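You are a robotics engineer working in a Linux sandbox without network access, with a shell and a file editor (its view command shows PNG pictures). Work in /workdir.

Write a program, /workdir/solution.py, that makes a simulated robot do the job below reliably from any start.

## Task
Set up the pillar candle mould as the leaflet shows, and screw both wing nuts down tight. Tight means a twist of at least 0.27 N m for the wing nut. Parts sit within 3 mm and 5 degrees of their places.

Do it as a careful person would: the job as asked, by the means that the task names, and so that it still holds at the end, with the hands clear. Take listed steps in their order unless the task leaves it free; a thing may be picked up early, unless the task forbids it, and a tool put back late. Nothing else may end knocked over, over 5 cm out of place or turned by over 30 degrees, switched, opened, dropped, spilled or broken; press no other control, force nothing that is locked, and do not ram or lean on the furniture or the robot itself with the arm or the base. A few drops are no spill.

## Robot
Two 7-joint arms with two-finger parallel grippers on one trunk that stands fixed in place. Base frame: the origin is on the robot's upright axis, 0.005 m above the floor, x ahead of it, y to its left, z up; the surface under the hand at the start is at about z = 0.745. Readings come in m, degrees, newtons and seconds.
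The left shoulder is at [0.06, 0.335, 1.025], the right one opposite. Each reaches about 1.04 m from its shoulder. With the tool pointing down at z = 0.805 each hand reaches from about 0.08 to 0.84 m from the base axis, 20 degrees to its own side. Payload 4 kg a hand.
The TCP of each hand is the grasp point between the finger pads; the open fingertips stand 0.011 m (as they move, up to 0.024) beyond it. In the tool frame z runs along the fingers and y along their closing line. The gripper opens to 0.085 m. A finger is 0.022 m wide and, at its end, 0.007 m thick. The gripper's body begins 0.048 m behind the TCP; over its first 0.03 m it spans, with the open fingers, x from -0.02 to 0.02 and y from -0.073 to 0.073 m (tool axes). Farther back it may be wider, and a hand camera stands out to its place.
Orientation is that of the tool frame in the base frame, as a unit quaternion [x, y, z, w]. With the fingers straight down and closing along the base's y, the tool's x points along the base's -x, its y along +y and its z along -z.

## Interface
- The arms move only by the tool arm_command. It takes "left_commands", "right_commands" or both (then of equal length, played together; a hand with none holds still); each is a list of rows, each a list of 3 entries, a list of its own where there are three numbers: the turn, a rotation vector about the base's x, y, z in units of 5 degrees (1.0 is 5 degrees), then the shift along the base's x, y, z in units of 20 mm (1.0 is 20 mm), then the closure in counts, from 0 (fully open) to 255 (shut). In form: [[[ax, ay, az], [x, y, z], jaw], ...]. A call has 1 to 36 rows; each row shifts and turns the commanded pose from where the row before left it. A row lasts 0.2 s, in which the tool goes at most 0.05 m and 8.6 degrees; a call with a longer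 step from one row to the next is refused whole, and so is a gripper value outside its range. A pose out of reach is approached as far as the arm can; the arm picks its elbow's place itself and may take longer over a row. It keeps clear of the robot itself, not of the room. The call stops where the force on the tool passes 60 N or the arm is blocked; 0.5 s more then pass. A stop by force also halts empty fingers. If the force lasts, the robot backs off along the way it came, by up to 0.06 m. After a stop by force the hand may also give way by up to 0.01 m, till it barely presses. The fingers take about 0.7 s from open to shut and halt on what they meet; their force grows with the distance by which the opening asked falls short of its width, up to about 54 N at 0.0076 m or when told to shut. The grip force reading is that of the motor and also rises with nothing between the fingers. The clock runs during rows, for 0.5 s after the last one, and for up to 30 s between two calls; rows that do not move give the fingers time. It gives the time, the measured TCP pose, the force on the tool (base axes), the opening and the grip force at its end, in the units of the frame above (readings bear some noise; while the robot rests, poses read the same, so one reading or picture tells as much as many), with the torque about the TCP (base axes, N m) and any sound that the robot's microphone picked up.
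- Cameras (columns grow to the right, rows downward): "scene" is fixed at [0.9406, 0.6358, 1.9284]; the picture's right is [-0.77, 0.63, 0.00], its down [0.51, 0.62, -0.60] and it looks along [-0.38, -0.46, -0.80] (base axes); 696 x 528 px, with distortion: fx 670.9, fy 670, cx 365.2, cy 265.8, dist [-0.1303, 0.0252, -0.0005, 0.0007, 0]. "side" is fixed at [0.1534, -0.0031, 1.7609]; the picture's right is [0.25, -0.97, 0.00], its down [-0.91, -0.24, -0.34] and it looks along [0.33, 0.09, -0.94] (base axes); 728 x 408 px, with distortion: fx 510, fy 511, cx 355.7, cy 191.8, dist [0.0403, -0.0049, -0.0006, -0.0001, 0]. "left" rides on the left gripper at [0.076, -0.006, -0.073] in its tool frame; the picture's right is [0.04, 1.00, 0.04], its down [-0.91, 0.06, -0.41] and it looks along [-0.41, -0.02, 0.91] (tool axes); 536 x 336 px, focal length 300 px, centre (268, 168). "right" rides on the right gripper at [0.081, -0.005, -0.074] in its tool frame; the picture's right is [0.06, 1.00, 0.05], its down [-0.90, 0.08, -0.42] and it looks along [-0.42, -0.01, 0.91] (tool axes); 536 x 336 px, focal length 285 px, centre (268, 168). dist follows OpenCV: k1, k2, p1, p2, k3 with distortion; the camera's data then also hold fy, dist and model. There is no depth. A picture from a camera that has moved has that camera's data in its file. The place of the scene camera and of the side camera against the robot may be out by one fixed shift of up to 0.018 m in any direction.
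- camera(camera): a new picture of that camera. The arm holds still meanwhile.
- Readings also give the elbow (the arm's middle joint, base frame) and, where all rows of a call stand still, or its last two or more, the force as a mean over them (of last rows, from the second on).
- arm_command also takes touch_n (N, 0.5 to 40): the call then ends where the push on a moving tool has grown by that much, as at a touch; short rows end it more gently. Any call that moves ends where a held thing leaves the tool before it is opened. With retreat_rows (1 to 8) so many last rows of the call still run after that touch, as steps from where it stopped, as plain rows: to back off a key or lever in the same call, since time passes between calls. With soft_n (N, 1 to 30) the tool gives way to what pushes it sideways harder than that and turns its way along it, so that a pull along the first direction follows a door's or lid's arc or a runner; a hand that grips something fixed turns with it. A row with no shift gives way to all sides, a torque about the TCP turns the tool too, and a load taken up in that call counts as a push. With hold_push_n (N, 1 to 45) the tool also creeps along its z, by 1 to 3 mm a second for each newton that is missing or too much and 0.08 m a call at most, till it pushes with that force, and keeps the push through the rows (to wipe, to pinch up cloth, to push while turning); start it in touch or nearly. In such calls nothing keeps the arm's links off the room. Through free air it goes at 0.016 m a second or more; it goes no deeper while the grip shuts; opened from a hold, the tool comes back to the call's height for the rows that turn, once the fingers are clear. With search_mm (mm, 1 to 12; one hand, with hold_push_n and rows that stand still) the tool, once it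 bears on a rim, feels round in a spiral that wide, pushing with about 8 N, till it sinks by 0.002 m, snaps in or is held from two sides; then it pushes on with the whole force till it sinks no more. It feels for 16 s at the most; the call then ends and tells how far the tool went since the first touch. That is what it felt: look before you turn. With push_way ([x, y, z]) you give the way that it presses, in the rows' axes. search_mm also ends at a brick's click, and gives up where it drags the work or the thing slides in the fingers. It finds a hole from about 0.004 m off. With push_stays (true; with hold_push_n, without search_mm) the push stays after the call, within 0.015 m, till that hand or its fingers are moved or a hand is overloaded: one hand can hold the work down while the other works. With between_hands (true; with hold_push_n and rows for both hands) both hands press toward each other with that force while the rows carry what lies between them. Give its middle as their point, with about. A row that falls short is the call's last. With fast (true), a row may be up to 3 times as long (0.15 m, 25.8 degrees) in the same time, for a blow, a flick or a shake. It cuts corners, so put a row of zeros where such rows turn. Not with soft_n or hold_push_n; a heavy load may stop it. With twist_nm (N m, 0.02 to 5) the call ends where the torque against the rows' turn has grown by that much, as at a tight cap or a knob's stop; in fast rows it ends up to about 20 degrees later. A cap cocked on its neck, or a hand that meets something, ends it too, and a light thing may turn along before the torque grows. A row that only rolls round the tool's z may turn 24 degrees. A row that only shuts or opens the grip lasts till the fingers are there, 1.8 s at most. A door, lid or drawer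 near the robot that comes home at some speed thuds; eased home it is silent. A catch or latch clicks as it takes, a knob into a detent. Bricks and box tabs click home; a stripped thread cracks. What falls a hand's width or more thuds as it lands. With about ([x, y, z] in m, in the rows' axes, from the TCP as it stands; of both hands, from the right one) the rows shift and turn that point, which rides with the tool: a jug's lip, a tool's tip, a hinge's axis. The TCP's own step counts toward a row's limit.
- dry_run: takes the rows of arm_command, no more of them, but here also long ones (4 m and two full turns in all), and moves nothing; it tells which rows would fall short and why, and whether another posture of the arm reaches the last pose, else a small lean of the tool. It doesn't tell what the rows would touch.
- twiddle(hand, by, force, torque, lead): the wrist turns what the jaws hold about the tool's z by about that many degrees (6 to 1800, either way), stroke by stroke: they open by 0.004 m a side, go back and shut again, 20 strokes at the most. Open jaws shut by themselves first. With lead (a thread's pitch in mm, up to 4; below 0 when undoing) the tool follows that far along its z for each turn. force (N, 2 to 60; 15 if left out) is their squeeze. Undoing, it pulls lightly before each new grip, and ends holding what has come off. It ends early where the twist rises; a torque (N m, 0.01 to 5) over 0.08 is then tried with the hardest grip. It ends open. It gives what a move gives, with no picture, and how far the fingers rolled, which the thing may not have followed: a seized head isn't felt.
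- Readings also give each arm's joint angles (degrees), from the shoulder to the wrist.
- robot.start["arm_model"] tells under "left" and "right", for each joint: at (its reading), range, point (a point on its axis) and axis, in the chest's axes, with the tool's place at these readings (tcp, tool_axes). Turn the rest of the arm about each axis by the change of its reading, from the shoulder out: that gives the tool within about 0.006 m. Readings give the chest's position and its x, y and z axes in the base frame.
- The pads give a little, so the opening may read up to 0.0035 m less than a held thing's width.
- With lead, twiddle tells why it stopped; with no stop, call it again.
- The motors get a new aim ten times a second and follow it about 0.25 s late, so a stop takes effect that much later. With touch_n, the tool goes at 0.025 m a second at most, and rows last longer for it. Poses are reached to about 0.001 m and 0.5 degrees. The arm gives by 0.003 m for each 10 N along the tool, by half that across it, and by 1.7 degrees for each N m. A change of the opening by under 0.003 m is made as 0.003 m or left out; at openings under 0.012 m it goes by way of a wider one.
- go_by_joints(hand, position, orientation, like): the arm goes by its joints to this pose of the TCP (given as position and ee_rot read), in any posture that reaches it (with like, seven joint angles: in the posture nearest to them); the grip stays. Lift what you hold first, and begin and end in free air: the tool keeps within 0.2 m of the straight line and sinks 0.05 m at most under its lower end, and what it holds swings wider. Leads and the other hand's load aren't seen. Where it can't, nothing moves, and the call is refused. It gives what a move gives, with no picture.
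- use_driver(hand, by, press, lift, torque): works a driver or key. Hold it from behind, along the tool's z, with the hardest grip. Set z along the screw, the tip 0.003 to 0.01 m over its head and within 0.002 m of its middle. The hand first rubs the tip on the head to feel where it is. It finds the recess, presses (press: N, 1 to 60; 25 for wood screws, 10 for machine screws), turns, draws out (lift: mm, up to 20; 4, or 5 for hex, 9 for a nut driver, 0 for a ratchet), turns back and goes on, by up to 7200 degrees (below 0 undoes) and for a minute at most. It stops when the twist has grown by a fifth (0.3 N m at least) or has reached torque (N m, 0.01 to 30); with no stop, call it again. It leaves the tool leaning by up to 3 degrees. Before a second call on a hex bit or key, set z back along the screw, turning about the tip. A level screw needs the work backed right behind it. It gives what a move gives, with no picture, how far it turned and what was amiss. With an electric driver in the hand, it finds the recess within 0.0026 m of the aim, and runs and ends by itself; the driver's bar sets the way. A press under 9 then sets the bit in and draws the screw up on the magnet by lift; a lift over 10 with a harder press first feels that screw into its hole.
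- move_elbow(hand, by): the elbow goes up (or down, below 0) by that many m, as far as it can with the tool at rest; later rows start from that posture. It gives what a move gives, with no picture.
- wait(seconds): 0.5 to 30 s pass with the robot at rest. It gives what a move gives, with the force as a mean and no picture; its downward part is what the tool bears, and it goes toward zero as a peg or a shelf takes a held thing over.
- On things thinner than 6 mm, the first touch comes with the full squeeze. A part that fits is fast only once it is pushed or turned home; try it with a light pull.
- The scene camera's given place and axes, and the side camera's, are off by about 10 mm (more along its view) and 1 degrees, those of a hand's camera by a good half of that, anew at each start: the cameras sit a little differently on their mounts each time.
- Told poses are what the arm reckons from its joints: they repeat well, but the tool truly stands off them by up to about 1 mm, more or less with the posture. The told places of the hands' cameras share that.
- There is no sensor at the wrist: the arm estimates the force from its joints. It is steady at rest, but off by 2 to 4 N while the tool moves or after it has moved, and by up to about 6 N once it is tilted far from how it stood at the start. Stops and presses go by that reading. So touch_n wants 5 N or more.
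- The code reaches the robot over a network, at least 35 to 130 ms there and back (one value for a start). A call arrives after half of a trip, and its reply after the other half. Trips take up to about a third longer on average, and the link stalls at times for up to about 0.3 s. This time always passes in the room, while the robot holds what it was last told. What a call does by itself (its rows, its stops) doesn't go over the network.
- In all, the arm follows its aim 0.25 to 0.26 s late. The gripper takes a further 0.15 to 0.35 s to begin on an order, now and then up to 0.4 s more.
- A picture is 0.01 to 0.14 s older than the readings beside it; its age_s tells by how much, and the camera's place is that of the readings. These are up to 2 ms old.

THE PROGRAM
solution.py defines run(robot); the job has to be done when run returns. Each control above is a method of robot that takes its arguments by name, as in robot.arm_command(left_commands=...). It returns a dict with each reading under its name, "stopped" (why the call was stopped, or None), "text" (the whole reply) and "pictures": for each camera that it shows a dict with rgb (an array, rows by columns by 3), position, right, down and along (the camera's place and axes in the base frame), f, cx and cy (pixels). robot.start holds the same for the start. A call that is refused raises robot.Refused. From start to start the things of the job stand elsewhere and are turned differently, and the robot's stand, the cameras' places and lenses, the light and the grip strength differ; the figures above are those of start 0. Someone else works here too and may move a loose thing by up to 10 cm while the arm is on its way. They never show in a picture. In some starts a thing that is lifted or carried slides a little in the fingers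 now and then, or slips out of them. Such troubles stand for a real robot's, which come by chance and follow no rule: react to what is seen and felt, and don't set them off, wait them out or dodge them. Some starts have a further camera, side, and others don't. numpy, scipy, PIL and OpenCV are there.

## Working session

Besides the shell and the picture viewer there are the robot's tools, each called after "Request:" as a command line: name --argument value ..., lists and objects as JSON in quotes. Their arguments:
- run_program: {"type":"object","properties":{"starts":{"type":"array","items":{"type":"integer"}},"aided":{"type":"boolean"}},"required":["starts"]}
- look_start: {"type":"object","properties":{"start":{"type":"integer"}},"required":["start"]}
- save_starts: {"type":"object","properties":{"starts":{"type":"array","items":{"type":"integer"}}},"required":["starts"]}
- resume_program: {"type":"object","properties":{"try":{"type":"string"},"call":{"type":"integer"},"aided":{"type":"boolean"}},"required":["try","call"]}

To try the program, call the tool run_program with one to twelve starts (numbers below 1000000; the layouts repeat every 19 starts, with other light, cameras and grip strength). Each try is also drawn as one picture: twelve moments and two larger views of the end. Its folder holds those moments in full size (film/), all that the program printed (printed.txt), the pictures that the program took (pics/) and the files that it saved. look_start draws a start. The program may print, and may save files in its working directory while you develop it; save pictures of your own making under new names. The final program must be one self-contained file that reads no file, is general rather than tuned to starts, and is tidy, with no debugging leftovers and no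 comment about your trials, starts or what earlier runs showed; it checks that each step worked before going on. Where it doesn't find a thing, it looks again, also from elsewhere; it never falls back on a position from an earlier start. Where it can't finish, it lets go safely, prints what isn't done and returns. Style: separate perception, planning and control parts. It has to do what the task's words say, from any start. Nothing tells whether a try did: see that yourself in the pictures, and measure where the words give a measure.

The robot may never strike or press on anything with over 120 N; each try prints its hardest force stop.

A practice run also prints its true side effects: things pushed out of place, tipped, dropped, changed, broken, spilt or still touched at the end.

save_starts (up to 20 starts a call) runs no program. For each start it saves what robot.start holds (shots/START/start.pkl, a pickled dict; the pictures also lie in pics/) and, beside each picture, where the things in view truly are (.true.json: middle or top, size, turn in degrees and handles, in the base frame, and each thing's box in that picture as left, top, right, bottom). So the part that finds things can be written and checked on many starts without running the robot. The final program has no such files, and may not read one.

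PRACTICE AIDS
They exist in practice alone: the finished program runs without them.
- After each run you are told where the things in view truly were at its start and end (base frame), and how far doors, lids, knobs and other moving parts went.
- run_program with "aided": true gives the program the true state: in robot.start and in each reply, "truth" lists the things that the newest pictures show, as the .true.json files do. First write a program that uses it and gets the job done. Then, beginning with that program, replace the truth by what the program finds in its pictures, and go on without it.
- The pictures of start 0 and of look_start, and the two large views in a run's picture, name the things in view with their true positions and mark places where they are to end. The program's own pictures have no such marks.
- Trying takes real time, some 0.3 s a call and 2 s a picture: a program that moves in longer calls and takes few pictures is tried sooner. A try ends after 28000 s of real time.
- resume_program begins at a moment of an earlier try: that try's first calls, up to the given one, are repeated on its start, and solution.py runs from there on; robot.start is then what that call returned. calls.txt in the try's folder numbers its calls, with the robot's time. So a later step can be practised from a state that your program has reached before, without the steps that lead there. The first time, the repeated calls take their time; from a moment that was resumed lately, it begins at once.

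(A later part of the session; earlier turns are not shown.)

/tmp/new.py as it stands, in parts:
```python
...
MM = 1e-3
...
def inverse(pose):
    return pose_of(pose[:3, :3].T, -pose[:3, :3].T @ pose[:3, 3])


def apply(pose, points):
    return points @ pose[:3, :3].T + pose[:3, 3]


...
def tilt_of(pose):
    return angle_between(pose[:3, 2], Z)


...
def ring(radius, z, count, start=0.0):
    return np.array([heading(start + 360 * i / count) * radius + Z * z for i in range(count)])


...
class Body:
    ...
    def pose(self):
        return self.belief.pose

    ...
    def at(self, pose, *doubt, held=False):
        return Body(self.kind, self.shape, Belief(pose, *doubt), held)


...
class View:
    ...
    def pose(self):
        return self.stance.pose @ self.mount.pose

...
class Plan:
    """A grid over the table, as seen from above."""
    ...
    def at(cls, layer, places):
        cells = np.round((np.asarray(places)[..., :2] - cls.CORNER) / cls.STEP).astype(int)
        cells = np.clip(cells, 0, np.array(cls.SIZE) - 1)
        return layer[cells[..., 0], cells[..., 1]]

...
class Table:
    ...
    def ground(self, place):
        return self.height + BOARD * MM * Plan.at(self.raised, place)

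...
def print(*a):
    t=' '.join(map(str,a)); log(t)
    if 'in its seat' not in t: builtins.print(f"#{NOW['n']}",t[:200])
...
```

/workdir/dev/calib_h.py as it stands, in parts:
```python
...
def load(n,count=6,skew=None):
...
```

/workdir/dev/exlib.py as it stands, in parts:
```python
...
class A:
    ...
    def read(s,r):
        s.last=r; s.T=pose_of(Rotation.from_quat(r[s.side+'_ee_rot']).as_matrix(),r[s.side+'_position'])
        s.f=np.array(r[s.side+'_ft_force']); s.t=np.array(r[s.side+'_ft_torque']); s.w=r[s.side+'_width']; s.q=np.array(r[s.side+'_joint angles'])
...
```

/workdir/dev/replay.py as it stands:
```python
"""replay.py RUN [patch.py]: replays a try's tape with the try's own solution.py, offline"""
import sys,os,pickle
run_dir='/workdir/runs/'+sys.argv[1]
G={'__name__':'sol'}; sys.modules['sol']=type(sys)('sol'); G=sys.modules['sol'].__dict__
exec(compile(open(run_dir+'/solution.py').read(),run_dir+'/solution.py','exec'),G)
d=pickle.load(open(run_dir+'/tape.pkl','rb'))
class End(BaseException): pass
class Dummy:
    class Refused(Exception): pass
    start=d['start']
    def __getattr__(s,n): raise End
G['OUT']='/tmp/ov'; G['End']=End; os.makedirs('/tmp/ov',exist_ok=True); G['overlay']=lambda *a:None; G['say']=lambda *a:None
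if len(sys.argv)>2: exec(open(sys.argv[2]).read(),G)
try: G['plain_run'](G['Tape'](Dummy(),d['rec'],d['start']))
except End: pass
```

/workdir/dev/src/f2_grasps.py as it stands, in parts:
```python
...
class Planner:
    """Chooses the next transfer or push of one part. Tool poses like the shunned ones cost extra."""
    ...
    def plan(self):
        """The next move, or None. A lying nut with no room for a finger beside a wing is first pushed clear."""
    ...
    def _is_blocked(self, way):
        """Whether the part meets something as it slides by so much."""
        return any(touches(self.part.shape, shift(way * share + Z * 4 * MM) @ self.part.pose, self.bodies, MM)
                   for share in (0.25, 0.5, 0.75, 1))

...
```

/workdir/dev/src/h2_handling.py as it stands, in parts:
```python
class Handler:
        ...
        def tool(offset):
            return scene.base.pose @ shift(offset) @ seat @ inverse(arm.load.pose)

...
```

```bash
cd /workdir && tail -25 runs/060_start190/ov/log.txt | cut -c1-220; echo; tail -14 runs/060_start194/ov/log.txt | cut -c1-220; cat dev/src/d2_table.py; cat dev/src/f1_ways.py
```

```text
#469 1005s relocate bar 0.87 2 moved [-11.3 -28.9 -59.4] err [0.2 0.9 0.1] t0/180
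Setback: there is no way to move the bar.
#476 1022s stock ['bar [498.1 -84.8] t30']
#482 1056s seat False bar 0.42 [-7.9 53.2 -82.6] err [3.6 4.3 25.2] t23/180 mould True 0.84 [0.1 0. 0.] -0.2 err [-0.2 1. 0.3] pin 0.62 half 0.84 half 0.60 band 0.86
#482 1056s relocate bar 0.90 2 moved [-3.7 -7.3 -34.6] err [0.4 0.8 0.4] t0/180
Setback: there is no way to move the bar.
#489 1069s stock ['bar [505.3 -63.7] t55']
#495 1100s seat False bar 0.33 [16. 39.9 -50.1] err [10.4 30.8 57.7] t56/180 mould True 0.82 [-0. -0.3 0.4] -0.1 err [0.1 1. 0.2] pin 0.68 half 0.83 half 0.74 band 0.82
#495 1100s relocate bar 0.86 2 moved [-10.9 -28.5 -58.7] err [0.4 0.9 0.] t0/180
Setback: there is no way to move the bar.
#502 1117s stock ['bar [505.4 -63.4] t55']
#508 1153s seat False bar 0.33 [16.2 39.9 -50.9] err [10.1 30.7 56.8] t57/180 mould True 0.83 [-0.2 0.1 0.1] -0.1 err [-0.1 0.7 0.2] pin 0.68 half 0.84 half 0.73 band 0.81
#508 1153s relocate bar 0.86 2 moved [-11. -29.1 -59.1] err [0.4 0.6 0.1] t0/180
Setback: there is no way to move the bar.
#515 1169s stock ['bar [505.4 -63.2] t55']
#521 1206s seat False bar 0.33 [16.2 39.8 -51.2] err [10.4 30.8 56.5] t57/180 mould True 0.82 [-0.3 0. -0.1] -0.1 err [0. 0.8 0.2] pin 0.62 half 0.84 half 0.72 band 0.79
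#521 1206s relocate bar 0.84 2 moved [-11.1 -29.1 -59.2] err [0.4 0.6 -0.1] t0/180
Setback: there is no way to move the bar.
#528 1222s stock ['bar [505.4 -63.4] t55']
#534 1259s seat False bar 0.32 [16.4 39.6 -50.8] err [10.5 31. 56.9] t57/180 mould True 0.82 [-0.2 -0.1 0.] -0.1 err [0. 0.8 0.2] pin 0.72 half 0.84 half 0.74 band 0.78
#534 1259s relocate bar 0.87 2 moved [-11.1 -29. -59.6] err [0.4 0.6 0.1] t0/180
Setback: there is no way to move the bar.
Giving up: too many tries have failed.
Not done: placing a bar, placing a nut, placing a nut, tightening a nut, tightening a nut.
#537 1276s cpu 584.300305796

#626 1522s seat False bar 0.38 [2.6 59.4 -87.5] err [-0.8 -4.4 27.1] t22/0 mould True 0.83 [-0.1 -0.1 0.5] -0.0 err [0.1 0.4 0.3] pin 0.60 half 0.64 half 0.69 band 0.72
#626 1522s relocate bar 0.85 2 moved [1.6 8.6 -43.] err [-0.6 0.4 -1.6] t0/0
Setback: there is no way to move the bar.
#633 1541s stock ['bar [435.9 35.4] t29']
#639 1574s seat False bar 0.39 [3.2 59.8 -89.4] err [-0.2 -3.8 25.2] t21/0 mould True 0.78 [-0.2 -0.1 0.6] -0.1 err [0.2 0.4 0.3] pin 0.41 half 0.59 half 0.71 band 0.68
#639 1574s relocate bar 0.86 2 moved [2.1 7.6 -41.1] err [0.1 0. -0.8] t0/0
Setback: there is no way to move the bar.
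#646 1591s stock ['bar [435.8 35.5] t29']
#652 1625s seat False bar 0.37 [3.2 59.9 -89.3] err [-0.3 -3.9 25.1] t22/0 mould True 0.79 [0. -0.3 0.2] -0.0 err [0.3 0.3 0.1] pin 0.41 half 0.60 half 0.73 band 0.71
#652 1625s relocate bar 0.86 2 moved [2.3 7.5 -41.6] err [0.1 -0.1 -1.2] t0/0
Setback: there is no way to move the bar.
Giving up: too many tries have failed.
Not done: placing a bar, placing a nut, placing a nut, tightening a nut, tightening a nut.
#655 1642s cpu 832.388945341
class Plan:
    """A grid over the table, as seen from above."""

    STEP, CORNER, SIZE = 0.002, np.array([0.15, -0.9]), (430, 900)

    @classmethod
    def places(cls, cells):
        return cls.CORNER + np.asarray(cells) * cls.STEP

    @classmethod
    def at(cls, layer, places):
        cells = np.round((np.asarray(places)[..., :2] - cls.CORNER) / cls.STEP).astype(int)
        cells = np.clip(cells, 0, np.array(cls.SIZE) - 1)
        return layer[cells[..., 0], cells[..., 1]]

    @classmethod
    def homography(cls, view, height):
        """From a cell's column and row, on the level at this height, to the view's pixels."""
        return view.lens @ np.c_[Y * cls.STEP, X * cls.STEP, np.r_[cls.CORNER, height] - view.pose[:3, 3]]

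    @classmethod
    def laid_flat(cls, view, mask, height):
        """A picture's mask as it falls on the level at this height."""
        return cv2.warpPerspective((mask & view.downward).astype(np.uint8), cls.homography(view, height),
                                   cls.SIZE[::-1], flags=cv2.WARP_INVERSE_MAP | cv2.INTER_LINEAR) > 0

    @classmethod
    def around(cls, place, radius):
        return np.linalg.norm(cls.places(np.indices(cls.SIZE).transpose(1, 2, 0)) - place[:2], axis=2) < radius

    @classmethod
    def footprint(cls, bodies):
        mask = np.zeros(cls.SIZE, np.uint8)
        for body in bodies:
            cells = (apply(body.pose, np.vstack(body.shape.corners))[:, :2] - cls.CORNER) / cls.STEP
            cv2.fillConvexPoly(mask, cv2.convexHull(np.round(cells[:, ::-1]).astype(np.int32)), 1)
        return mask > 0


@lru_cache(maxsize=8)
def tints(view):
    """For each pixel the logarithms of red over green, of blue over green, and of green."""
    red, green, blue = np.log(cv2.GaussianBlur(smoothed(view), (0, 0), 0.8) + 6).transpose(2, 0, 1)
    return np.dstack([red - green, blue - green, green])


@lru_cache(maxsize=8)
def materials(view):
    """Masks by colour. The table is the greenest of the common tints; the rest is told against it."""
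    red, blue, green = tints(view).transpose(2, 0, 1)
    clear = ~view.silhouette([view.fingers], 12)
    lit = clear & (green > np.log(60))
    counts = np.histogram2d(red[lit], blue[lit], 121, [[-0.605, 0.605]] * 2)[0]
    counts = ndimage.gaussian_filter(counts, 1.5)
    common = np.argwhere((counts == ndimage.maximum_filter(counts, 7)) & (counts >= 0.25 * counts.max())) / 100 - 0.6
    tint = common[(common @ [1, 0.5]).argmin()]
    warmth, blueness = red - tint[0], blue - tint[1]
    table = clear & (np.hypot(warmth, blueness) < 0.07)
    light, other = green - np.median(green[table]), clear & ~table
    return {"table": table & (light > -0.5),
            "blue": other & (blueness - warmth > 0.13) & (blueness > 0.13),
            "dark": other & (light < -0.2) & (warmth > 0.07) & (warmth > blueness) & (blueness > -0.06),
            "wood": other & (light > -0.25) & (warmth > 0.12) & (warmth - blueness > 0.17)}


def largest_patch(mask, radius):
    """The largest patch of the mask once all that is narrower than twice the radius is gone."""
    labels, count = ndimage.label(cv2.morphologyEx(mask.astype(np.uint8), cv2.MORPH_OPEN, disc(radius / Plan.STEP)))
    return labels == (np.bincount(labels.ravel())[1:].argmax() + 1 if count else -1)


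def seen_as(material, views, height):
    return np.any([Plan.laid_flat(view, materials(view)[material], height) for view in views], axis=0)


def rectangle_of(patch):
    """Middle, sides and yaw of the rectangle on which most of the patch's rim lies."""
    def profiles(yaw):
        local = (rim - middle) @ turn(Z, yaw)[:2, :2]
        return np.array([ndimage.gaussian_filter1d(np.histogram(along, 500, (-0.25, 0.25))[0] * 1.0, 1.5)
                         for along in local.T])

    rim = Plan.places(np.argwhere(patch & ~ndimage.binary_erosion(patch)))
    middle = rim.mean(axis=0)
    yaw = max(np.arange(-45, 45, 0.25), key=lambda angle: (profiles(angle) ** 2).sum())
    ends = (profiles(yaw).reshape(2, 2, 250).argmax(axis=2) + [-250, 1]) * MM
    return middle + turn(Z, yaw)[:2, :2] @ ends.mean(axis=1), np.ptp(ends, axis=1), yaw


def find_board(material, views, height, covered):
    patch = largest_patch(ndimage.binary_fill_holes(seen_as(material, views, height + BOARD * MM) & covered), 0.02)
    if patch.sum() * Plan.STEP ** 2 < 0.02:
        return None
    middle, sides, yaw = rectangle_of(patch)
    shape = Shape(6).prism(*block(*sides / MM, (0, BOARD)))
    return Body("board", shape, Belief(shift([*middle, height]) @ turn(Z, yaw)))


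def barrier(kind, xs, ys, zs):
    """A plain block in the base frame, given in metres."""
    return Body(kind, Shape(1e4).solid(*block(*np.array([xs, ys, zs]) / MM)), Belief(np.eye(4)))


class Table:
    """The table's top as a mask of the plan, with the two boards on it."""

    def __init__(self, views, height):
        bare = seen_as("table", views, height)
        cells = np.argwhere(largest_patch(bare, 0.004))[:, ::-1].astype(np.int32)
        if not len(cells):
            raise Trouble("the table is not to be seen")
        self.height, self.top = height, cv2.fillConvexPoly(np.zeros(Plan.SIZE, np.uint8), cv2.convexHull(cells), 1) > 0
        self.dark, self.wood = (find_board(material, views, height, self.top & ~bare) for material in ("dark", "wood"))
        self.boards = [board for board in (self.dark, self.wood) if board]
        self.slab = barrier("table", (-1, 2), (-2, 2), (0, height))
        self.raised, self.from_edge = Plan.footprint(self.boards), ndimage.distance_transform_edt(self.top) * Plan.STEP
        self.bare = cv2.morphologyEx(bare.astype(np.uint8), cv2.MORPH_CLOSE, disc(4)) > 0
        self.left_end = Plan.places(np.median([np.flatnonzero(row)[-1] for row in self.top[:300] if row.any()]))[1]

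    def ground(self, place):
        return self.height + BOARD * MM * Plan.at(self.raised, place)

    def seen_in(self, view):
        """The pixels that show the top or what stands before it."""
        return view.downward & (cv2.warpPerspective(self.top.astype(np.uint8), Plan.homography(view, self.height),
                                                    view.rgb.shape[1::-1]) > 0)


DOWN = turn(Y, 180)


def hand_is_clear(tool, width, bodies, margin, load=None):
    return not (touches(fingers(width), tool, bodies, margin) or touches(PALM, tool, bodies, margin + 3 * MM)
                or (load and touches(load.shape, tool @ load.pose, bodies, margin)))


def between(start, end, share):
    """A pose on the straight way from start to end."""
    return start @ nudge(twist_of(inverse(start) @ end) * share)


def line_is_clear(start, end, width, bodies, margin, load=None):
    count = int(apart(start, end)[0] / 0.015) + 1
    return all(hand_is_clear(between(start, end, (i + 1) / count), width, bodies, margin, load) for i in range(count))


def within_reach(kinematics, tool):
    """The pose, leant toward the shoulder as little as the arm needs to reach it; None if no lean will do."""
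    axis = unit(np.cross(tool[:3, 3] - kinematics.shoulder, Z))
    leant = [about(tool[:3, 3], turn(axis, angle)) @ tool for angle in (0, 2, 5, 9, 15, 24)]
    reached = np.isfinite(kinematics.solve(leant)[1])
    return leant[reached.argmax()] if reached.any() else None


@dataclass
class Route:
    """Straight up to first, through the postures of the way to last, and straight down to the goal."""
    first: np.ndarray
    way: np.ndarray
    last: np.ndarray
    goal: np.ndarray


def find_route(arm, goal, bodies, before=None):
    """The lowest clear route to the goal, from where the arm is or from the end of the route before; or None."""
    kinematics, goal = arm.kinematics, within_reach(arm.kinematics, goal)
    if goal is None:
        return None
    start, joints = (before.goal, before.way[-1]) if before else (arm.aim, arm.joints)
    posture = kinematics.solve([goal], joints)[0][0]
    for level in np.arange(min(start[2, 3], goal[2, 3]), 1.25, 0.02):
        first, last = (pose if pose[2, 3] >= level else within_reach(kinematics, at_height(pose, level))
                       for pose in (start, goal))
        if first is None or last is None:
            break
        begin = joints if first is start else kinematics.solve([first], joints, stride=5)[0][0]
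        end = posture if last is goal else kinematics.solve([last], posture, stride=5)[0][0]
        way = np.linspace(begin, end, int(abs(end - begin).max() / 2.5) + 3)
        if all(hand_is_clear(kinematics.forward(step), arm.width, bodies, 12 * MM, arm.load) for step in way):
            if last is goal or line_is_clear(goal, last, arm.width, bodies, 0.5 * MM, arm.load):
                return Route(first, way, last, goal)
    return None


def find_routes(arm, goal, bodies, table):
    """Routes that lead to the goal one after the other. A load is kept low and away from the table's edge."""
    def exposure(routes):
        tools = [arm.aim, *(arm.kinematics.forward(step) for route in routes for step in route.way), goal]
        places = np.array([apply(tool, arm.load.middle) for tool in tools])
        harm = places[:, 2] - places[[0, -1], 2].min() + 0.03
        harm *= np.interp(Plan.at(table.from_edge, places), (0, 0.04, 0.1), (10, 3, 1))
        return np.linalg.norm(np.diff(places, axis=0), axis=1) @ (harm[1:] + harm[:-1]) * (9 + len(routes))

    def by_way_of(poses):
        routes = []
        for pose in [*poses, goal]:
            routes.append(find_route(arm, pose, bodies, *routes[-1:]))
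            if not routes[-1]:
                return None
            if pose is not goal:
                routes[-1].goal = routes[-1].last
        return routes

    direct = by_way_of([])
    if not direct or not arm.load:
        return direct
    detours = [[shift(Z * 0.02) @ between(arm.aim, goal, i / count) for i in range(1, count)] for count in (2, 4)]
    back = (arm.aim - goal)[:3, 3] * [1, 1, 0]
    if np.linalg.norm(back) > 0.16:
        detours += [[shift(0.14 * apply(turn(Z, angle), unit(back))) @ at_height(goal, arm.aim[2, 3])]
                    for angle in range(-80, 81, 20)]
    return min(filter(None, [direct, *map(by_way_of, detours)]), key=exposure)


@lru_cache(maxsize=None)
def downward_attitudes(roll_step):
    leans = [np.eye(4)] + [turn(heading(way), lean) for lean in (20, 40) for way in range(0, 360, 45)]
    return np.array([lean @ turn(Z, roll) @ DOWN for lean in leans for roll in range(0, 360, roll_step)])


def viewpoints(arm, target, distance, slant, bodies, earlier=(), asides=(-0.4, 0, 0.4), marks=None):
    """Clear tool poses, best first, from which the camera sees the target at about this distance and slant.

    They differ from the earlier views. The asides tell how far off the picture's middle the target may
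    lie, and the marks are points that should not be hidden.
    """
    mount, tools, costs = arm.mount.pose, [], []
    for aside, stretch in itertools.product(asides, (1, 1.3, 1.7)):
        tool = downward_attitudes(30).copy()
        ray = tool[:, :3, :3] @ mount[:3, :3] @ unit(np.array([aside, -0.1, 1]))
        tool[:, :3, 3] = target - ray * distance * stretch - tool[:, :3, :3] @ mount[:3, 3]
        cost = ((np.degrees(np.arccos(-ray[:, 2])) - slant) / 15) ** 2 + 5 * (stretch - 1) + abs(aside) / 4
        for view in earlier:
            parallax = np.degrees(np.arccos(np.clip(ray @ unit(target - view.pose[:3, 3]), -1, 1)))
            cost += 8 * np.clip(1 - parallax / 50, 0, 1) ** 2
        tools.append(tool)
        costs.append(cost)
    tools, costs = np.concatenate(tools), np.concatenate(costs)
    costs += arm.kinematics.solve(tools, arm.joints, stride=60)[1]
    marks = target[None] if marks is None else marks
    queue = sorted((cost, False, i) for i, cost in enumerate(costs) if np.isfinite(cost))
    while queue:
        cost, checked, i = heapq.heappop(queue)
        if checked:
            yield tools[i]
        elif hand_is_clear(tools[i], arm.width, bodies, 16 * MM, arm.load):
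            eye, hidden = (tools[i] @ mount)[:3, 3], np.zeros(len(marks), bool)
            for body in bodies:
                local = inverse(body.pose)
                if body.shape.distance(apply(local, marks), MM) > -MM / 2:
                    hidden |= body.shape.hides(apply(local, eye), apply(local, marks), -2 * MM)
            heapq.heappush(queue, (cost + 8 * hidden.mean(), True, i))
```

```bash
cd /workdir && cat dev/src/i_job.py; ls runs/060_start190 runs/060_start190/film
```

```text
# ======================================================================
# The job
# ======================================================================

MOST_STEPS, MOST_SETBACKS, MOST_VAIN_HUNTS, MOST_VAIN_MOVES = 100, 20, 3, 4


class Hopeless(Exception):
    """Trying again will not help."""


class Job:
    """Looks at the next part, moves it one step toward its seat and looks again, till all is in place."""

    def __init__(self, crew):
        self.crew, self.scene = crew, crew.get_bearings()
        self.clue, self.shunned, self.tight, self.handler = self.scene.base.middle, [], set(), None
        self.vain_hunts, self.tried_at = 0, []

    def undone(self):
        steps = [f"placing a {kind.name}" for kind in self.scene.kit.values() for _ in self.scene.free_seats(kind)]
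        return steps + ["tightening a nut"] * (2 - len(self.tight))

    def work(self):
        setbacks, step = 0, self.take_stock
        for _ in range(MOST_STEPS):
            try:
                step()
                step = self.advance
            except Trouble as trouble:
                print(f"Setback: {trouble}.")
                setbacks, step = setbacks + 1, self.recover
                self.clue = trouble.place if isinstance(trouble, Lost) else self.scene.base.middle
            if not self.undone():
                return
            if setbacks > MOST_SETBACKS or self.vain_hunts > MOST_VAIN_HUNTS:
                break
        raise Hopeless("too many tries have failed")

    def take_stock(self):
        scene = self.scene
        by_the_boards = ndimage.distance_transform_edt(~scene.table.raised) * Plan.STEP < 0.12
        scene.take_stock(scene.survey, by_the_boards, 0.57)
        for board in scene.table.boards:
            if any(map(scene.missing, scene.kit.values())):
                self.look_around(board.middle)

    def recover(self):
        """Empties the hand and, after a setback near the mould, checks what has been mounted."""
        self.free_hand()
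        if np.linalg.norm((self.clue - self.scene.base.middle)[:2]) < 0.15:
            with contextlib.suppress(NoWay):
                self.look_around(self.scene.base.middle)

    def advance(self):
        scene = self.scene
        for seat in {seat for name, seat in scene.mounted if name == "nut"} - self.tight:
            Screwing(self.crew, self.handler.arm, seat).finish()
            self.tight.add(seat)
            print("A wing nut is tight.")
            self.free_hand()
            return
        if scene.missing(scene.next_kind()):
            self.hunt()
        kind = scene.next_kind()
        if not scene.loose_of(kind):
            raise Hopeless(f"no {kind.name} is to be found")
        part, views = self.inspect(scene.loose_of(kind)[0])
        if not part:
            print(f"A {kind.name} is in its seat.")
        elif scene.premature():
            self.move_on(*self.inspect(scene.loosen(scene.premature()[-1])))
        else:
            self.move_on(part, views)

    def look_around(self, place):
        scene = self.scene
        views = self.crew.look_over(np.r_[place[:2], scene.table.height + 0.02], 2)
        if np.linalg.norm(place[:2] - scene.base.middle[:2]) < 0.02 and scene.follow_mould(views):
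            scene.review(views)
        scene.take_stock(views, Plan.around(place, 0.22), 0.52)
        return views

    def hunt(self):
        """Looks over more and more of the table till the parts that are due have turned up."""
        def way_to(place):
            return np.linalg.norm(place[:2] - self.clue[:2])

        scene, seen = self.scene, []
        likely = [scene.base.middle, *(board.middle for board in scene.table.boards)]
        grid = [place for place in lattice(0.6, 0.24) + [0.42, 0] if place[0] < 0.8 and Plan.at(scene.table.top, place)]
        for place in [self.clue, *sorted(likely, key=way_to), *sorted(grid, key=way_to)]:
            with contextlib.suppress(NoWay):
                seen.append((self.look_around(place), Plan.around(place, 0.22)))
            if not scene.missing(scene.next_kind()):
                return
        self.vain_hunts += 1
        for views, region in seen:
            scene.take_stock(views, region, 0.4)

    def inspect(self, part):
        """Looks closely at a part. Gives it as it lies, or None if it is due and in its seat, and the views."""
        scene, views = self.scene, []
        marks = apply(part.pose, part.shape.skin[::len(part.shape.skin) // 25])
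        for count in range(1, 5):
            views.append(self.crew.look_at(part.middle, 0.12 + part.shape.radius, 27, views, marks=marks))
            if count == 1:
                continue
            if np.linalg.norm(part.middle - scene.base.middle) < 0.1:
                if scene.follow_mould(views) and part.kind == scene.next_kind().name and scene.check_seat(part, views):
                    return None, views
            sureness, found = scene.relocate(part, views)
            if sureness > 0.7 - 0.07 * count or sureness < 0.2:
                break
        if sureness < 0.42:
            scene.doubt(part)
            raise Lost(f"the {part.kind} is not where it was thought to be", part.middle)
        scene.loose[scene.loose.index(part)] = found
        return found, views

    def move_on(self, part, views):
        """Brings the part into its seat, or to a place and attitude from which it can get there."""
        tries_here = [place for place in self.tried_at if np.linalg.norm(place - part.middle) < 3 * MM]
        move = len(tries_here) < MOST_VAIN_MOVES and Planner(self.scene, part, self.crew.arms, self.shunned).plan()
        self.tried_at = [*tries_here, part.middle] if move else []
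        if not move:
            self.scene.doubt(part)
            raise Lost(f"there is no way to move the {part.kind}", part.middle)
        self.handler = handler = Handler(self.crew, part, move)
        target = move.target
        self.shunned.append(part.pose @ move.grasp.tool)
        if isinstance(move, Push):
            handler.push(views)
            return
        handler.pick(views)
        try:
            if target.seat is None:
                handler.set_down(target.pose, target.then.pose)
                return
            handler.insert()
        except NoWay:
            self.shunned.append(target.pose @ move.grasp.tool)
            raise
        if handler.kind.screwed:
            handler.start_thread()
        else:
            handler.let_go()

    def free_hand(self):
        """Gets the hand empty, open and clear of the table."""
        arm = self.crew.active
        if arm.load:
            self.handler.put_back()
        elif arm.opening < WIDE_OPEN - MM:
            self.handler.let_go()
        else:
            self.crew.rise(arm, CLEAR)


def run(robot):
    crew, job = Crew(robot), None
    try:
        job = Job(crew)
        job.work()
    except (Trouble, Hopeless, robot.Refused) as trouble:
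        print(f"Giving up: {trouble}.")
    with contextlib.suppress(Trouble, robot.Refused):
        if job:
            job.free_hand()
        crew.use(None)
    undone = job.undone() if job else ["the whole job"]
    print("Not done: " + ", ".join(undone) + "." if undone else "The mould is set up and both wing nuts are tight.")
runs/060_start190:
calls.txt
film
film.png
ov
pics
printed.txt
solution.py
tape.pkl

runs/060_start190/film:
00_0s.png
01_40s.png
02_81s.png
03_124s.png
04_183s.png
05_262s.png
06_362s.png
07_501s.png
08_742s.png
09_902s.png
10_1064s.png
11_1276s.png
```

```bash
cd /workdir && cat dev/fallscene.py; cat dev/fallplan.py; grep -n "no way" runs/060_start190/ov/log.txt | head -2; grep -n "no way" runs/060_start194/ov/log.txt | head -2
```

```text
"""fallscene.py RUN: pickles the scene and arms of a taped try as they are before the first step"""
import sys,glob,pickle
sys.modules['sol']=type(sys)('sol'); G=sys.modules['sol'].__dict__
exec(''.join(open(f).read() for f in sorted(glob.glob('/workdir/dev/src/*.py'))),G)
d=pickle.load(open(f'/workdir/runs/{sys.argv[1]}/tape.pkl','rb')); rec=list(d['rec'])
class R:
    class Refused(Exception): pass
    start=d['start']
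    def __getattr__(s,n):
        def call(**k):
            m,_,r=rec.pop(0); assert m==n
            if isinstance(r,str): raise R.Refused(r)
            return r
        return call
crew=G['Crew'](R()); scene=crew.get_bearings(); scene.survey=[]
for a in crew.arms: a.robot=None
pickle.dump((scene,crew.arms),open(f'/tmp/scene_{sys.argv[1]}.pkl','wb')); print('ok',scene.scale)
"""fallplan.py SCENE KIND...: whether the planner finds a move for the fallen parts"""
import sys,glob,pickle,time,os
sys.modules['sol']=sys.modules['__main__']
exec(''.join(open(f).read() for f in sorted(glob.glob('/workdir/dev/src/*.py'))))
for name in sys.argv[2:]:
    scene,arms=pickle.load(open(f'/tmp/scene_{sys.argv[1]}.pkl','rb')); done,kn,poses=pickle.load(open(f'/tmp/fall_{name}.pkl','rb')); scene.kit=make_kit(scene.scale); kind=scene.kit[kn]
    if name=='bar': poses=[shift(np.array([x,y,z])*MM)@turn(Z,a)@turn(X,t)@shift(-Z*5*MM) for x,y,z,a,t in ((-9,-32,30,-2,90),(0,31,30,0,90),(0,43,22,0,90),(0,-43,22,0,90),(0,36,25,0,0),(0,-36,25,0,0),(40,0,25,90,0),(34,0,30,90,90),(0,54,10,0,90),(0,-59,5,0,0),(0,59,5,0,0))]+poses
    for n,s in done: scene.mount(scene.kit[n],s,scene.base.pose@scene.kit[n].seats[s])
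    only=f'/tmp/none_{sys.argv[1]}_{name}.pkl'; idx=pickle.load(open(only,'rb')) if os.environ.get('ONLY') else range(len(poses)); none=[]; t0=time.time(); res=[]
    for i in idx:
        T=poses[i].copy(); T[:3,3]*=scene.scale; part=kind.body(kind.levelled(scene.base.pose@T)); scene.loose=[part]; t1=time.time()
        m=Planner(scene,part,arms,[]).plan(); c=apply(poses[i],kind.shape.middle/scene.scale)/MM
        res.append('none' if not m else 'push' if isinstance(m,Push) else 'rough' if m.grasp.rough else 'ok')
        if not m: none.append(i)
        if not m or os.environ.get('ONLY'): print(' ',i,res[-1],c.round(),'x',T[:3,0].round(1),'z',T[:3,2].round(1),f'{time.time()-t1:.0f}s',*([(m.grasp.tool[:3,3]/MM).round(),f'w{m.grasp.width/MM:.0f} lean {180-tilt_of(part.pose@m.grasp.tool):.0f}'] if m else []),*([(inverse(part.pose)@m.target)[:3,3].round(3)] if isinstance(m,Push) else []),flush=True)
    if not os.environ.get('ONLY'): pickle.dump(none,open(only,'wb'))
    print(sys.argv[1],name,{r:res.count(r) for r in set(res)},f'{time.time()-t0:.0f}s',flush=True)
65:Setback: there is no way to move the bar.
69:Setback: there is no way to move the bar.
78:Setback: there is no way to move the bar.
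82:Setback: there is no way to move the bar.
```

View /workdir/runs/060_start190/film/11_1276s.png

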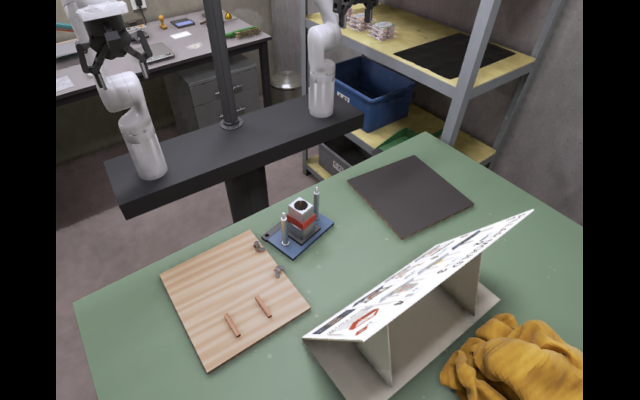

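```bash
cd /workdir && cat > /tmp/p_dump.py <<'E'
import pickle,sys
_oldplan=Planner.plan
def _plan(s):
    m=_oldplan(s)
    if not m:
        s.scene.survey=[]
        for a in s.arms: a.robot=None
        pickle.dump((s.scene,s.part,s.arms,s.shunned),open(f'/tmp/stuck_{sys.argv[1]}.pkl','wb')); builtins.print('dumped'); raise End
    return m
Planner.plan=_plan
E
(timeout 560 python3 dev/replay.py 060_start190 /tmp/p_dump.py 2>&1 | tail -5) & (timeout 560 python3 dev/replay.py 060_start194 /tmp/p_dump.py 2>&1 | tail -5) & wait; nproc
```

```text
#67 Setback: the part left the fingers.
#251 Setback: test drop.
#282 Setback: test drop.
#312 Setback: test drop.
dumped
#230 Setback: test drop.
#264 Setback: test drop.
dumped
2
```

```bash
cd /workdir && cat > dev/stuck.py <<'E'
import sys,glob,pickle,time,os
sys.modules['sol']=sys.modules['__main__']
exec(''.join(open(f).read() for f in sorted(glob.glob('/workdir/dev/src/*.py'))))
np.set_printoptions(precision=1,suppress=True,linewidth=200)
for run in sys.argv[1:]:
    scene,part,arms,shunned=pickle.load(open(f'/tmp/stuck_{run}.pkl','rb'))
    P=Planner(scene,part,arms,shunned); rel=inverse(scene.base.pose)@part.pose
    print(run,'rel',rel[:3,3]/MM,rel[:3,0],rel[:3,2],'room',Plan.at(P._room,part.middle)/MM,'ground',(scene.table.ground(part.middle)-scene.table.height)/MM, 'low',(apply(part.pose,part.shape.skin)[:,2].min()-scene.table.height)/MM)
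    yaw = np.degrees(np.arctan2(part.pose[1, 0], part.pose[0, 0]))
    if os.environ.get('V'):
      for L in (0.04,0.08,0.12):
        print(L,' '.join(f"{i*9}:{Plan.at(P._room,part.middle+w)/MM:.0f}{'G'*bool(scene.table.ground(part.middle+w)!=scene.table.ground(part.middle))}{'B'*P._is_blocked(w)}" for i,w in enumerate(ring(L,0,40,yaw))))
    t=time.time(); m=P.plan(); print(type(m).__name__,f'{time.time()-t:.0f}s')
    if m: print((m.grasp.tool[:3,3]/MM),m.grasp.width/MM,180-tilt_of(part.pose@m.grasp.tool),(inverse(part.pose)@m.target)[:3,3]/MM if isinstance(m,Push) else '')
E
V=1 python3 dev/stuck.py 060_start190 060_start194
```

```text
060_start190 rel [-10.3  56.8  -0.1] [ 1. -0. -0.] [0. 0. 1.] room -63.168798147184916 ground 0.0 low 0.45831308574695306
0.04 0:-64 9:-58 18:-52 27:-51 36:-55 45:-59 54:-61 63:-64 72:-67 81:-65 90:-65 99:-63B 108:-59B 117:-56B 126:-53B 135:-47B 144:-43B 153:-46B 162:-52B 171:-59B 180:-65B 189:-71B 198:-73B 207:-73B 216:-73B 225:-73B 234:-73B 243:-73B 252:-73B 261:-73B 270:-73B 279:-73B 288:-73B 297:-73B 306:-73B 315:-73B 324:-73B 333:-73B 342:-73B 351:-70B
0.08 0:-65 9:-55 18:-67 27:-73 36:-73 45:-73 54:-73 63:-73 72:-73 81:-73 90:-73 99:-73B 108:-73B 117:-73B 126:-73B 135:-68B 144:-61B 153:-65B 162:-67B 171:-69B 180:-66B 189:-65B 198:-69B 207:-73B 216:-73B 225:-73B 234:-73B 243:-73B 252:-73B 261:-73B 270:-73B 279:-73B 288:-73B 297:-73B 306:-73B 315:-73B 324:-73B 333:-73B 342:-73B 351:-73B
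0.12 0:-51 9:-69 18:-73 27:-73 36:-73 45:-73 54:-73 63:-73 72:-73 81:-73 90:-73 99:-73B 108:-73B 117:-73B 126:-73B 135:-73B 144:-73B 153:-70GB 162:-51GB 171:-51GB 180:-64GB 189:-70GB 198:-64GB 207:-65GB 216:-65B 225:-61B 234:-73B 243:-71B 252:-65B 261:-59B 270:-59B 279:-59B 288:-63B 297:-71B 306:-73B 315:-73B 324:-67B 333:-57B 342:-50B 351:-47B
NoneType 4s
060_start194 rel [ 5.1 63.3  0. ] [1. 0. 0.] [-0.  0.  1.] room -65.92089099145562 ground 0.0 low 0.7922689814248152
0.04 0:-63 9:-57 18:-52 27:-46 36:-40 45:-36 54:-33 63:-30 72:-27 81:-26 90:-25 99:-27 108:-31 117:-34 126:-35 135:-39 144:-43 153:-48 162:-54 171:-60 180:-67 189:-72B 198:-79B 207:-79B 216:-79B 225:-79B 234:-79B 243:-79B 252:-79B 261:-79B 270:-79B 279:-79B 288:-79B 297:-79B 306:-79B 315:-79B 324:-79B 333:-79B 342:-75B 351:-70B
0.08 0:-61 9:-50 18:-38 27:-29B 36:-35B 45:-37B 54:-39B 63:-38B 72:-35B 81:-35B 90:-44 99:-55 108:-63 117:-69 126:-75 135:-77 144:-79 153:-77 162:-75 171:-69 180:-68 189:-79B 198:-79B 207:-79B 216:-79B 225:-79B 234:-79B 243:-79B 252:-79B 261:-79B 270:-79B 279:-79B 288:-79B 297:-79B 306:-79B 315:-79B 324:-79B 333:-79B 342:-79B 351:-75B
0.12 0:-36B 9:-43B 18:-56B 27:-65B 36:-73B 45:-77GB 54:-77GB 63:-77B 72:-75B 81:-67B 90:-69B 99:-79B 108:-79B 117:-79 126:-79 135:-79 144:-79 153:-79 162:-79 171:-79 180:-79 189:-79B 198:-71B 207:-67B 216:-77B 225:-79B 234:-79B 243:-79B 252:-77B 261:-73B 270:-71B 279:-73B 288:-79B 297:-79B 306:-79B 315:-73B 324:-61B 333:-52B 342:-45B 351:-41B
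NoneType 8s
```

```bash
cd /workdir && cat dev/src/h2_handling.py | sed -n 1,135p; grep -n "def make_bar" -A22 dev/src/c_parts.py; grep -n "PALM =\|def fingers\|def fingertip" -A10 dev/src/c_parts.py | head -60
```

```text
class Handler:
    """With one arm, pushes a part along, or picks it up and puts it down or into its seat."""

    def __init__(self, crew, part, transfer):
        self.crew, self.scene, self.part, self.kind = crew, crew.scene, part, crew.scene.kit[part.kind]
        self.arm, self.grasp, self.target = transfer.arm, transfer.grasp, transfer.target

    def _approach(self, views):
        """Brings the open fingers near the part and looks at it once more; gives the tool's pose for the grasp."""
        arm, grasp, part = self.arm, self.grasp, self.part
        back = shift(-Z * grasp.standoff)
        self.crew.use(arm)
        arm.set_opening(grasp.opening)
        self.crew.travel(arm, part.pose @ grasp.tool @ back)
        if not self.scene.confirm(part, arm.look(), views):
            raise Trouble(f"the {part.kind} is no longer where it was")
        tool, arm.aim = part.pose @ grasp.tool, arm.pose
        arm.feel(tool @ back)
        return tool

    def push(self, views):
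        """Closes the fingers round the part, short of gripping it, and slides it to the target."""
        arm, part = self.arm, self.part
        if not self._reach(self._approach(views)):
            raise Trouble(f"the fingers did not get round the {part.kind}")
        arm.set_opening(self.grasp.width + 1.5 * MM)
        arm.feel(shift((self.target - part.pose)[:3, 3] * [1, 1, 0]) @ arm.aim)
        part.belief.pose = arm.pose @ inverse(self.grasp.tool)
        self.let_go()

    def pick(self, views):
        arm, grasp, part, tool = self.arm, self.grasp, self.part, self._approach(views)
        if self._reach(tool):
            arm.set_opening(grasp.width - self.kind.squeeze)
        if not (arm.opening < grasp.width and grasp.fits(arm.width)):
            self.let_go()
            raise Trouble(f"the fingers did not get the {part.kind}")
        sag = twist_of(inverse(arm.pose) @ tool) * [1, 0, 1, 0, 1, 0]
        arm.load = part.at(nudge(sag) @ inverse(grasp.tool), held=True)
        self.scene.loose.remove(part)

    def _reach(self, tool):
        """Brings the open fingers round the part. Where they come close to the ground, they feel for it first."""
        arm, grasp = self.arm, self.grasp
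        grounds = [body for body in self.scene.obstacles() if body.kind in GROUNDS]
        spares = [spare for spare in np.arange(0.25, 2.6, 0.25) * MM
                  if touches(fingers(grasp.width), shift(-Z * spare) @ tool, grounds, 0)]
        if not spares:
            arm.feel(tool)
            return apart(arm.pose, tool)[0] < 2.5 * MM
        lift = spares[0] - 0.9 * MM + (fingertip(grasp.opening) - fingertip(grasp.width)) * tool[2, 2]
        if not arm.feel(shift(Z * 2 * MM) @ tool):
            arm.feel(shift(-Z * (lift + 4 * MM)) @ tool)
        if arm.pose[2, 3] + lift > tool[2, 3] + 3 * MM:
            return False
        arm.line(at_height(tool, arm.pose[2, 3] + lift))
        return True

    def set_down(self, pose, rest):
        """Lowers the part to about this pose till it stands on something, and lets go for it to come to rest."""
        self.crew.travel(self.arm, shift(Z * 0.015) @ pose @ inverse(self.arm.load.pose))
        self.arm.feel(shift(-Z * 8 * MM) @ pose @ inverse(self.arm.load.pose))
        self.let_go(rest)

    def put_back(self):
        """Lowers the part where it is or, if that is no safe place, returns it to where it lay."""
        arm, table = self.arm, self.scene.table
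        skin = apply(arm.pose @ arm.load.pose, arm.load.shape.skin)
        ground = shift(Z * (table.height - skin[:, 2].min())) @ arm.pose
        if not (Plan.at(table.from_edge, skin).min() > 0.06
                and line_is_clear(arm.pose, ground, self.grasp.opening, self.scene.things(), 5 * MM, arm.load)):
            with contextlib.suppress(NoWay):
                self.set_down(self.part.pose, self.part.pose)
                return
        arm.feel(at_height(arm.aim, table.height))
        self.let_go()

    def insert(self):
        """Lowers the part into its seat, guided by pictures that show both."""
        arm, kind, scene = self.arm, self.kind, self.scene
        seat = inverse(scene.base.pose) @ self.target.pose
        entry = kind.seats[self.target.seat][:3, :3] @ kind.entry

        def tool(offset):
            return scene.base.pose @ shift(offset) @ seat @ inverse(arm.load.pose)

        def within(depth):
            return arm.pose[2, 3] < tool(Z * depth * MM)[2, 3]

        if kind.screwed:
            seat = seat @ turn(Z, arm.kinematics.roll_of(tool(entry)) + STROKE_END)
        self.crew.travel(arm, tool(entry))
        missed = False
        for _ in range(5):
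            self._look()
            off = (arm.pose - tool(entry))[:3, 3]
            if np.linalg.norm(off * [1, 1, 0.4]) > 5 * MM or apart(arm.pose, tool(entry))[1] > 5:
                self.crew.travel(arm, tool(entry))
                continue
            arm.aim = arm.pose
            arm.move(tool(Z * (entry[2] + max(off[2], 0))), 4 * MM)
            arm.feel(tool(-Z * 4 * MM))
            if missed and not within(2.8) and not kind.screwed:
                arm.grope()
                arm.feel(at_height(arm.aim, tool(-Z * 4 * MM)[2, 3]))
            if within(5 if kind.screwed else 7 if missed else 2.8):
                return
            missed = True
            arm.line(at_height(arm.aim, tool(entry)[2, 3]), 0.01)
        raise Trouble(f"the {kind.name} does not go into its seat")

    def _look(self):
        arm, scene = self.arm, self.scene
        view = arm.look()
        seen = scene.follow_load(view, arm.load)
        if not seen:
            raise Trouble(f"the {self.kind.name} does not sit in the fingers as it should")
        arm.load = seen
        if not (scene.follow_mould([view], [arm.load])
                or scene.follow_mould(self.crew.look_over(scene.base.middle, 2, arms=[arm]), [arm.load])):
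            raise Trouble("the mould is not where it was")

    def start_thread(self):
        """Turns the nut, which the fingers have just set on its stud, into the thread and opens them."""
        arm, seat = self.arm, self.target.seat
        held, arm.load = arm.load.pose, None
        self.scene.mount(self.kind, seat, arm.pose @ held)
        arm.ease()
        arm.spin(STROKE_END - arm.roll, 15, hold_push_n=5)
        arm.aim = arm.pose
        self.scene.mount(self.kind, seat, arm.pose @ held)
        arm.set_opening(self.grasp.opening)

    def let_go(self, rest=None):
        """Opens and withdraws the fingers; what they held counts as loose until it has been looked at."""
70:def fingertip(width):
71-    """How far the fingertips stand beyond the TCP at this opening, both in metres."""
72-    return np.sqrt(0.05715 ** 2 - (width / 2 - 0.005) ** 2) - 0.0321
73-
74-
75-def pad_outline(width_mm, y):
76-    tip = fingertip(width_mm * MM) / MM
77-    return np.array([[-11, y, tip - 37.5], [-11, y, tip - 3.2], [-8.3, y, tip],
78-                     [8.3, y, tip], [11, y, tip - 3.2], [11, y, tip - 37.5]])
79-
80-
--
82:def fingers_shape(width_mm):
83-    """Both fingers with their linkage; only the pads have edges to be seen."""
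84-    shape, inner, tip = Shape(3), width_mm / 2, fingertip(width_mm * MM) / MM
85-    for side in (-1, 1):
86-        face, back = (pad_outline(width_mm, side * (inner + depth)) for depth in (0.2, 6.9))
87-        shape.lines(face[:-1], face[1:]).lines(back[3:5], back[4:]).lines(face[3::2], back[3::2])
88-        shape.solid(*block(22, (face[0, 1], back[0, 1]), (tip - 37.5, tip)))
89-        levels = [oblong(x, (side * y0, side * y1), z) for x, y0, y1, z in (
90-            (20, inner + 6, inner + 12, tip - 4), (22, inner + 6, inner + 17, tip - 36),
91-            (28, inner + 2, inner + 31, tip - 36), (40, inner + 2, inner + 33, tip - 44), (40, 5, 72, -78))]
92-        for low, high in ((0, 1), (2, 3), (3, 4)):
--
97:def fingers(width):
98-    return fingers_shape(round(width / MM * 4) / 4)
99-
100-
101-def palm_shape():
102-    """The gripper's body and the wrist, with the cameras on them."""
103-    shape = Shape(8).solid(*block(40, 40, (-78, -48))).solid(oblong(64, 80, -62), oblong(76, 90, -100))
104-    shape.solid(ring(42, -100, 10), ring(42, -135, 10)).solid(ring(48, -135, 10), ring(48, -250, 10))
105-    shape.solid(ring(48, -250, 10), ring(60, -360, 10))
106-    shape.solid(*block((58, 106), 54, (-118, -70))).solid(*block((-55, 70), 40, (-125, -80)))
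107-    return shape.solid(*block((30, 94), 92, (-168, -138)))
--
125:PALM = palm_shape()
126-
127-
128-@dataclass
129-class Hold:
130-    """Two opposite faces to grip: the point between them, the closing line and their distance (mm).
131-
132-    The fingertips reach past the point by one of the depths, best first, and stand aside by one of the offsets.
133-    """
134-    point: tuple
135-    closing: np.ndarray
```

```bash
cd /workdir && cat dev/src/g_arm.py; grep -n '"bar"\|"base"' -B6 -A6 dev/src/c_parts.py | head -70
```

```text
# ======================================================================
# Control: one arm with its gripper and camera
# ======================================================================

WIDE_OPEN = 0.085
STIFFNESS = np.array([5000, 5000, 2800])
DEEPEST_AIM = 35 * MM  # much farther from its aim, the arm counts as blocked


class NoWay(Trouble):
    """The arm can't get to a pose."""


class Lost(Trouble):
    """A part is gone from the place where it was last known to be."""

    def __init__(self, text, place):
        super().__init__(text)
        self.place = place


class Arm:
    """aim is the tool pose last commanded, pose the measured one, load the body in the fingers."""

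    def __init__(self, robot, side):
        self.robot, self.side = robot, side
        self.kinematics = Kinematics(robot.start["arm_model"][side], np.array(robot.start["chest position"]))
        self._read(robot.start)
        self.aim, self.opening, self.load = self.pose, self.width, None
        self.mount = Belief(inverse(self.pose) @ camera_pose(robot.camera(camera=side)["pictures"][side]), 7, 0.7)

    def _read(self, reply):
        def reading(name):
            return np.array(reply[f"{self.side}_{name}"], float)

        self.pose = pose_of(Rotation.from_quat(reading("ee_rot")).as_matrix(), reading("position"))
        self.force, self.torque, self.joints = reading("ft_force"), reading("ft_torque"), reading("joint angles")
        self.width = float(reading("width"))

    def _note(self, reply, guarded=False):
        """Takes in a move's reply and tells whether the move was stopped, as only a guarded one may be."""
        self._read(reply)
        why = reply["stopped"] or ""
        if why:
            self.aim = self.pose
        if "left the tool" in why or (self.load and self.width < self.opening + 1.2 * MM):
            self.load = None
            raise Lost("the part left the fingers", self.pose[:3, 3])
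        if why and not guarded:
            raise Trouble(why)
        return bool(why)

    def _play(self, steps, **guard):
        jaw = float(np.clip((85.2 - self.opening / MM) / 0.336, 0, 255))
        rows = [[list(np.degrees(step[3:]) / 5), list(step[:3] / 0.02), jaw] for step in steps]
        return any(self._note(self.robot.arm_command(**{f"{self.side}_commands": rows[i:i + 36]}, **guard), bool(guard))
                   for i in range(0, len(rows), 36))

    def line(self, goal, pace=0.02, swing_pace=5.0, **guard):
        """Goes straight to the goal, by so much a row. Tells whether the guard ended the move early."""
        start, way = self.aim, goal[:3, 3] - self.aim[:3, 3]
        distance, angle = apart(start, goal)
        count = max(1, int(np.ceil(max(distance / pace, angle / swing_pace) - 1e-6)))
        self.aim = goal
        if self._play([np.r_[way, twist_of(goal @ inverse(start))[3:]] / count] * count, **guard):
            if "touch_n" in guard:
                self.aim = between(start, goal, (self.pose[:3, 3] - start[:3, 3]) @ way / (distance ** 2 + 1e-12))
            return True
        return False

    def move(self, goal, pace=0.02):
        """Goes straight through free air and makes sure that it arrived."""
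        self.line(goal, pace)
        distance, angle = apart(self.pose, goal)
        if distance > 6 * MM or angle > 4:
            self.aim = self.pose
            raise Trouble("the arm fell short of its aim")

    def jump(self, goal, joints):
        """Goes by the joints to a posture. A move that bulges or is refused is made in two halves."""
        halfway = (joints + self.joints) / 2
        middle = self.kinematics.forward(halfway)
        bulge = (middle - (self.pose + goal) / 2)[:3, 3]
        if bulge[2] > -0.035 and np.linalg.norm(bulge) < 0.15:
            try:
                reply = self.robot.go_by_joints(hand=self.side, position=list(goal[:3, 3]), like=list(joints),
                                                orientation=list(Rotation.from_matrix(goal[:3, :3]).as_quat()))
                self.aim = goal
                self._note(reply)
                return
            except self.robot.Refused as refusal:
                if abs(joints - self.joints).max() < 50:
                    raise NoWay(f"the arm finds no way: {refusal}") from None
        self.jump(middle, halfway)
        self.jump(goal, joints)

    def feel(self, goal):
        """Goes gently toward the goal and stops at a touch, which it tells."""
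        return self.line(goal, 5 * MM, touch_n=7)

    def climb(self, route):
        if route.first is not self.aim:
            self.move(route.first, 0.012 if self.load else 0.03)

    def follow(self, route):
        """Goes from the route's first pose to its goal, or as near to it as it gets without a touch."""
        self.jump(route.last, route.way[-1])
        if route.last is not route.goal and self.feel(route.goal):
            self.move(shift(Z * 8 * MM) @ self.aim)

    def press(self, force):
        """Pushes straight down harder by about this force, by aiming lower, unless what it bears on gives way."""
        slack, height = self.force, self.pose[2, 3]
        for _ in range(5):
            excess = self.force - slack - Z * force
            room = DEEPEST_AIM - (self.pose[2, 3] - self.aim[2, 3])
            if np.linalg.norm(excess) > 6.5 and room > MM and self.pose[2, 3] > height - 5 * MM:
                self.line(shift(np.clip(excess / STIFFNESS, -room, room)) @ self.aim, 4 * MM)

    def ease(self):
        """Ends a push by aiming at the place where the tool stands."""
        if self.pose[2, 3] > self.aim[2, 3] + 0.5 * MM:
            self.line(pose_of(self.aim[:3, :3], self.pose[:3, 3]), 6 * MM)

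    def grope(self):
        """Feels round for the opening on whose rim the load stands."""
        self._play([np.zeros(6)] * 2, hold_push_n=8, search_mm=4, push_way=[0, 0, -1])
        self.aim = self.pose

    @property
    def roll(self):
        return self.kinematics.roll_of(self.pose)

    def spin(self, degrees, pace, sink=0.0, **guard):
        """Turns the tool clockwise about its z while it sinks by so much. Tells whether the guard ended that."""
        count, axis = int(np.ceil(abs(degrees) / pace)), self.aim[:3, 2]
        self.aim = self.aim @ shift(Z * sink) @ turn(Z, degrees)
        return self._play([np.r_[axis * sink, axis * np.radians(degrees)] / max(count, 1)] * count, **guard)

    def pause(self, rows=1):
        self._play([np.zeros(6)] * rows)

    def set_opening(self, opening):
        if abs(opening - self.opening) > MM:
            self.opening = float(np.clip(opening, 0, WIDE_OPEN))
            self.pause()

    def look(self):
        self.pause()
        return View(self.robot.camera(camera=self.side)["pictures"][self.side], self.mount, self.width)


227-    return dict([
228-        kind("pin", pin_shape(), [turn(X, 100), turn(X, 18)], pin_holds, [(0, 8, 0)], Z * 19,
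229-             [turn(Z, yaw) for yaw in range(30, 360, 30)]),
230-        kind("half", half_shape(), half_lies, half_holds, [(0.35, 12, 0), (0.35, 12, 180)], Z * 15 + X * 3.5, []),
231-        kind("band", band_shape(), [turn(X, 90), turn(Y, 90)], band_holds, [(0, 56.8, 0)], Z * 62, any_side,
232-             squeeze=5 * MM),
233:        kind("bar", bar_shape(), [turn(X, 90), turn(Y, 35), turn(Y, 50)], bar_holds, [(0, 112, 0)], Z * 26, any_side,
234-             slack=50, ends=bar_ends),
235-        kind("nut", nut_shape(), nut_lies, nut_holds, [(POST_X, THREAD_TOP, 0), (POST_X, THREAD_TOP, 180)], Z * 9,
236-             [turn(Z, 180)], slack=26, screwed=True)])
237-
238-
```

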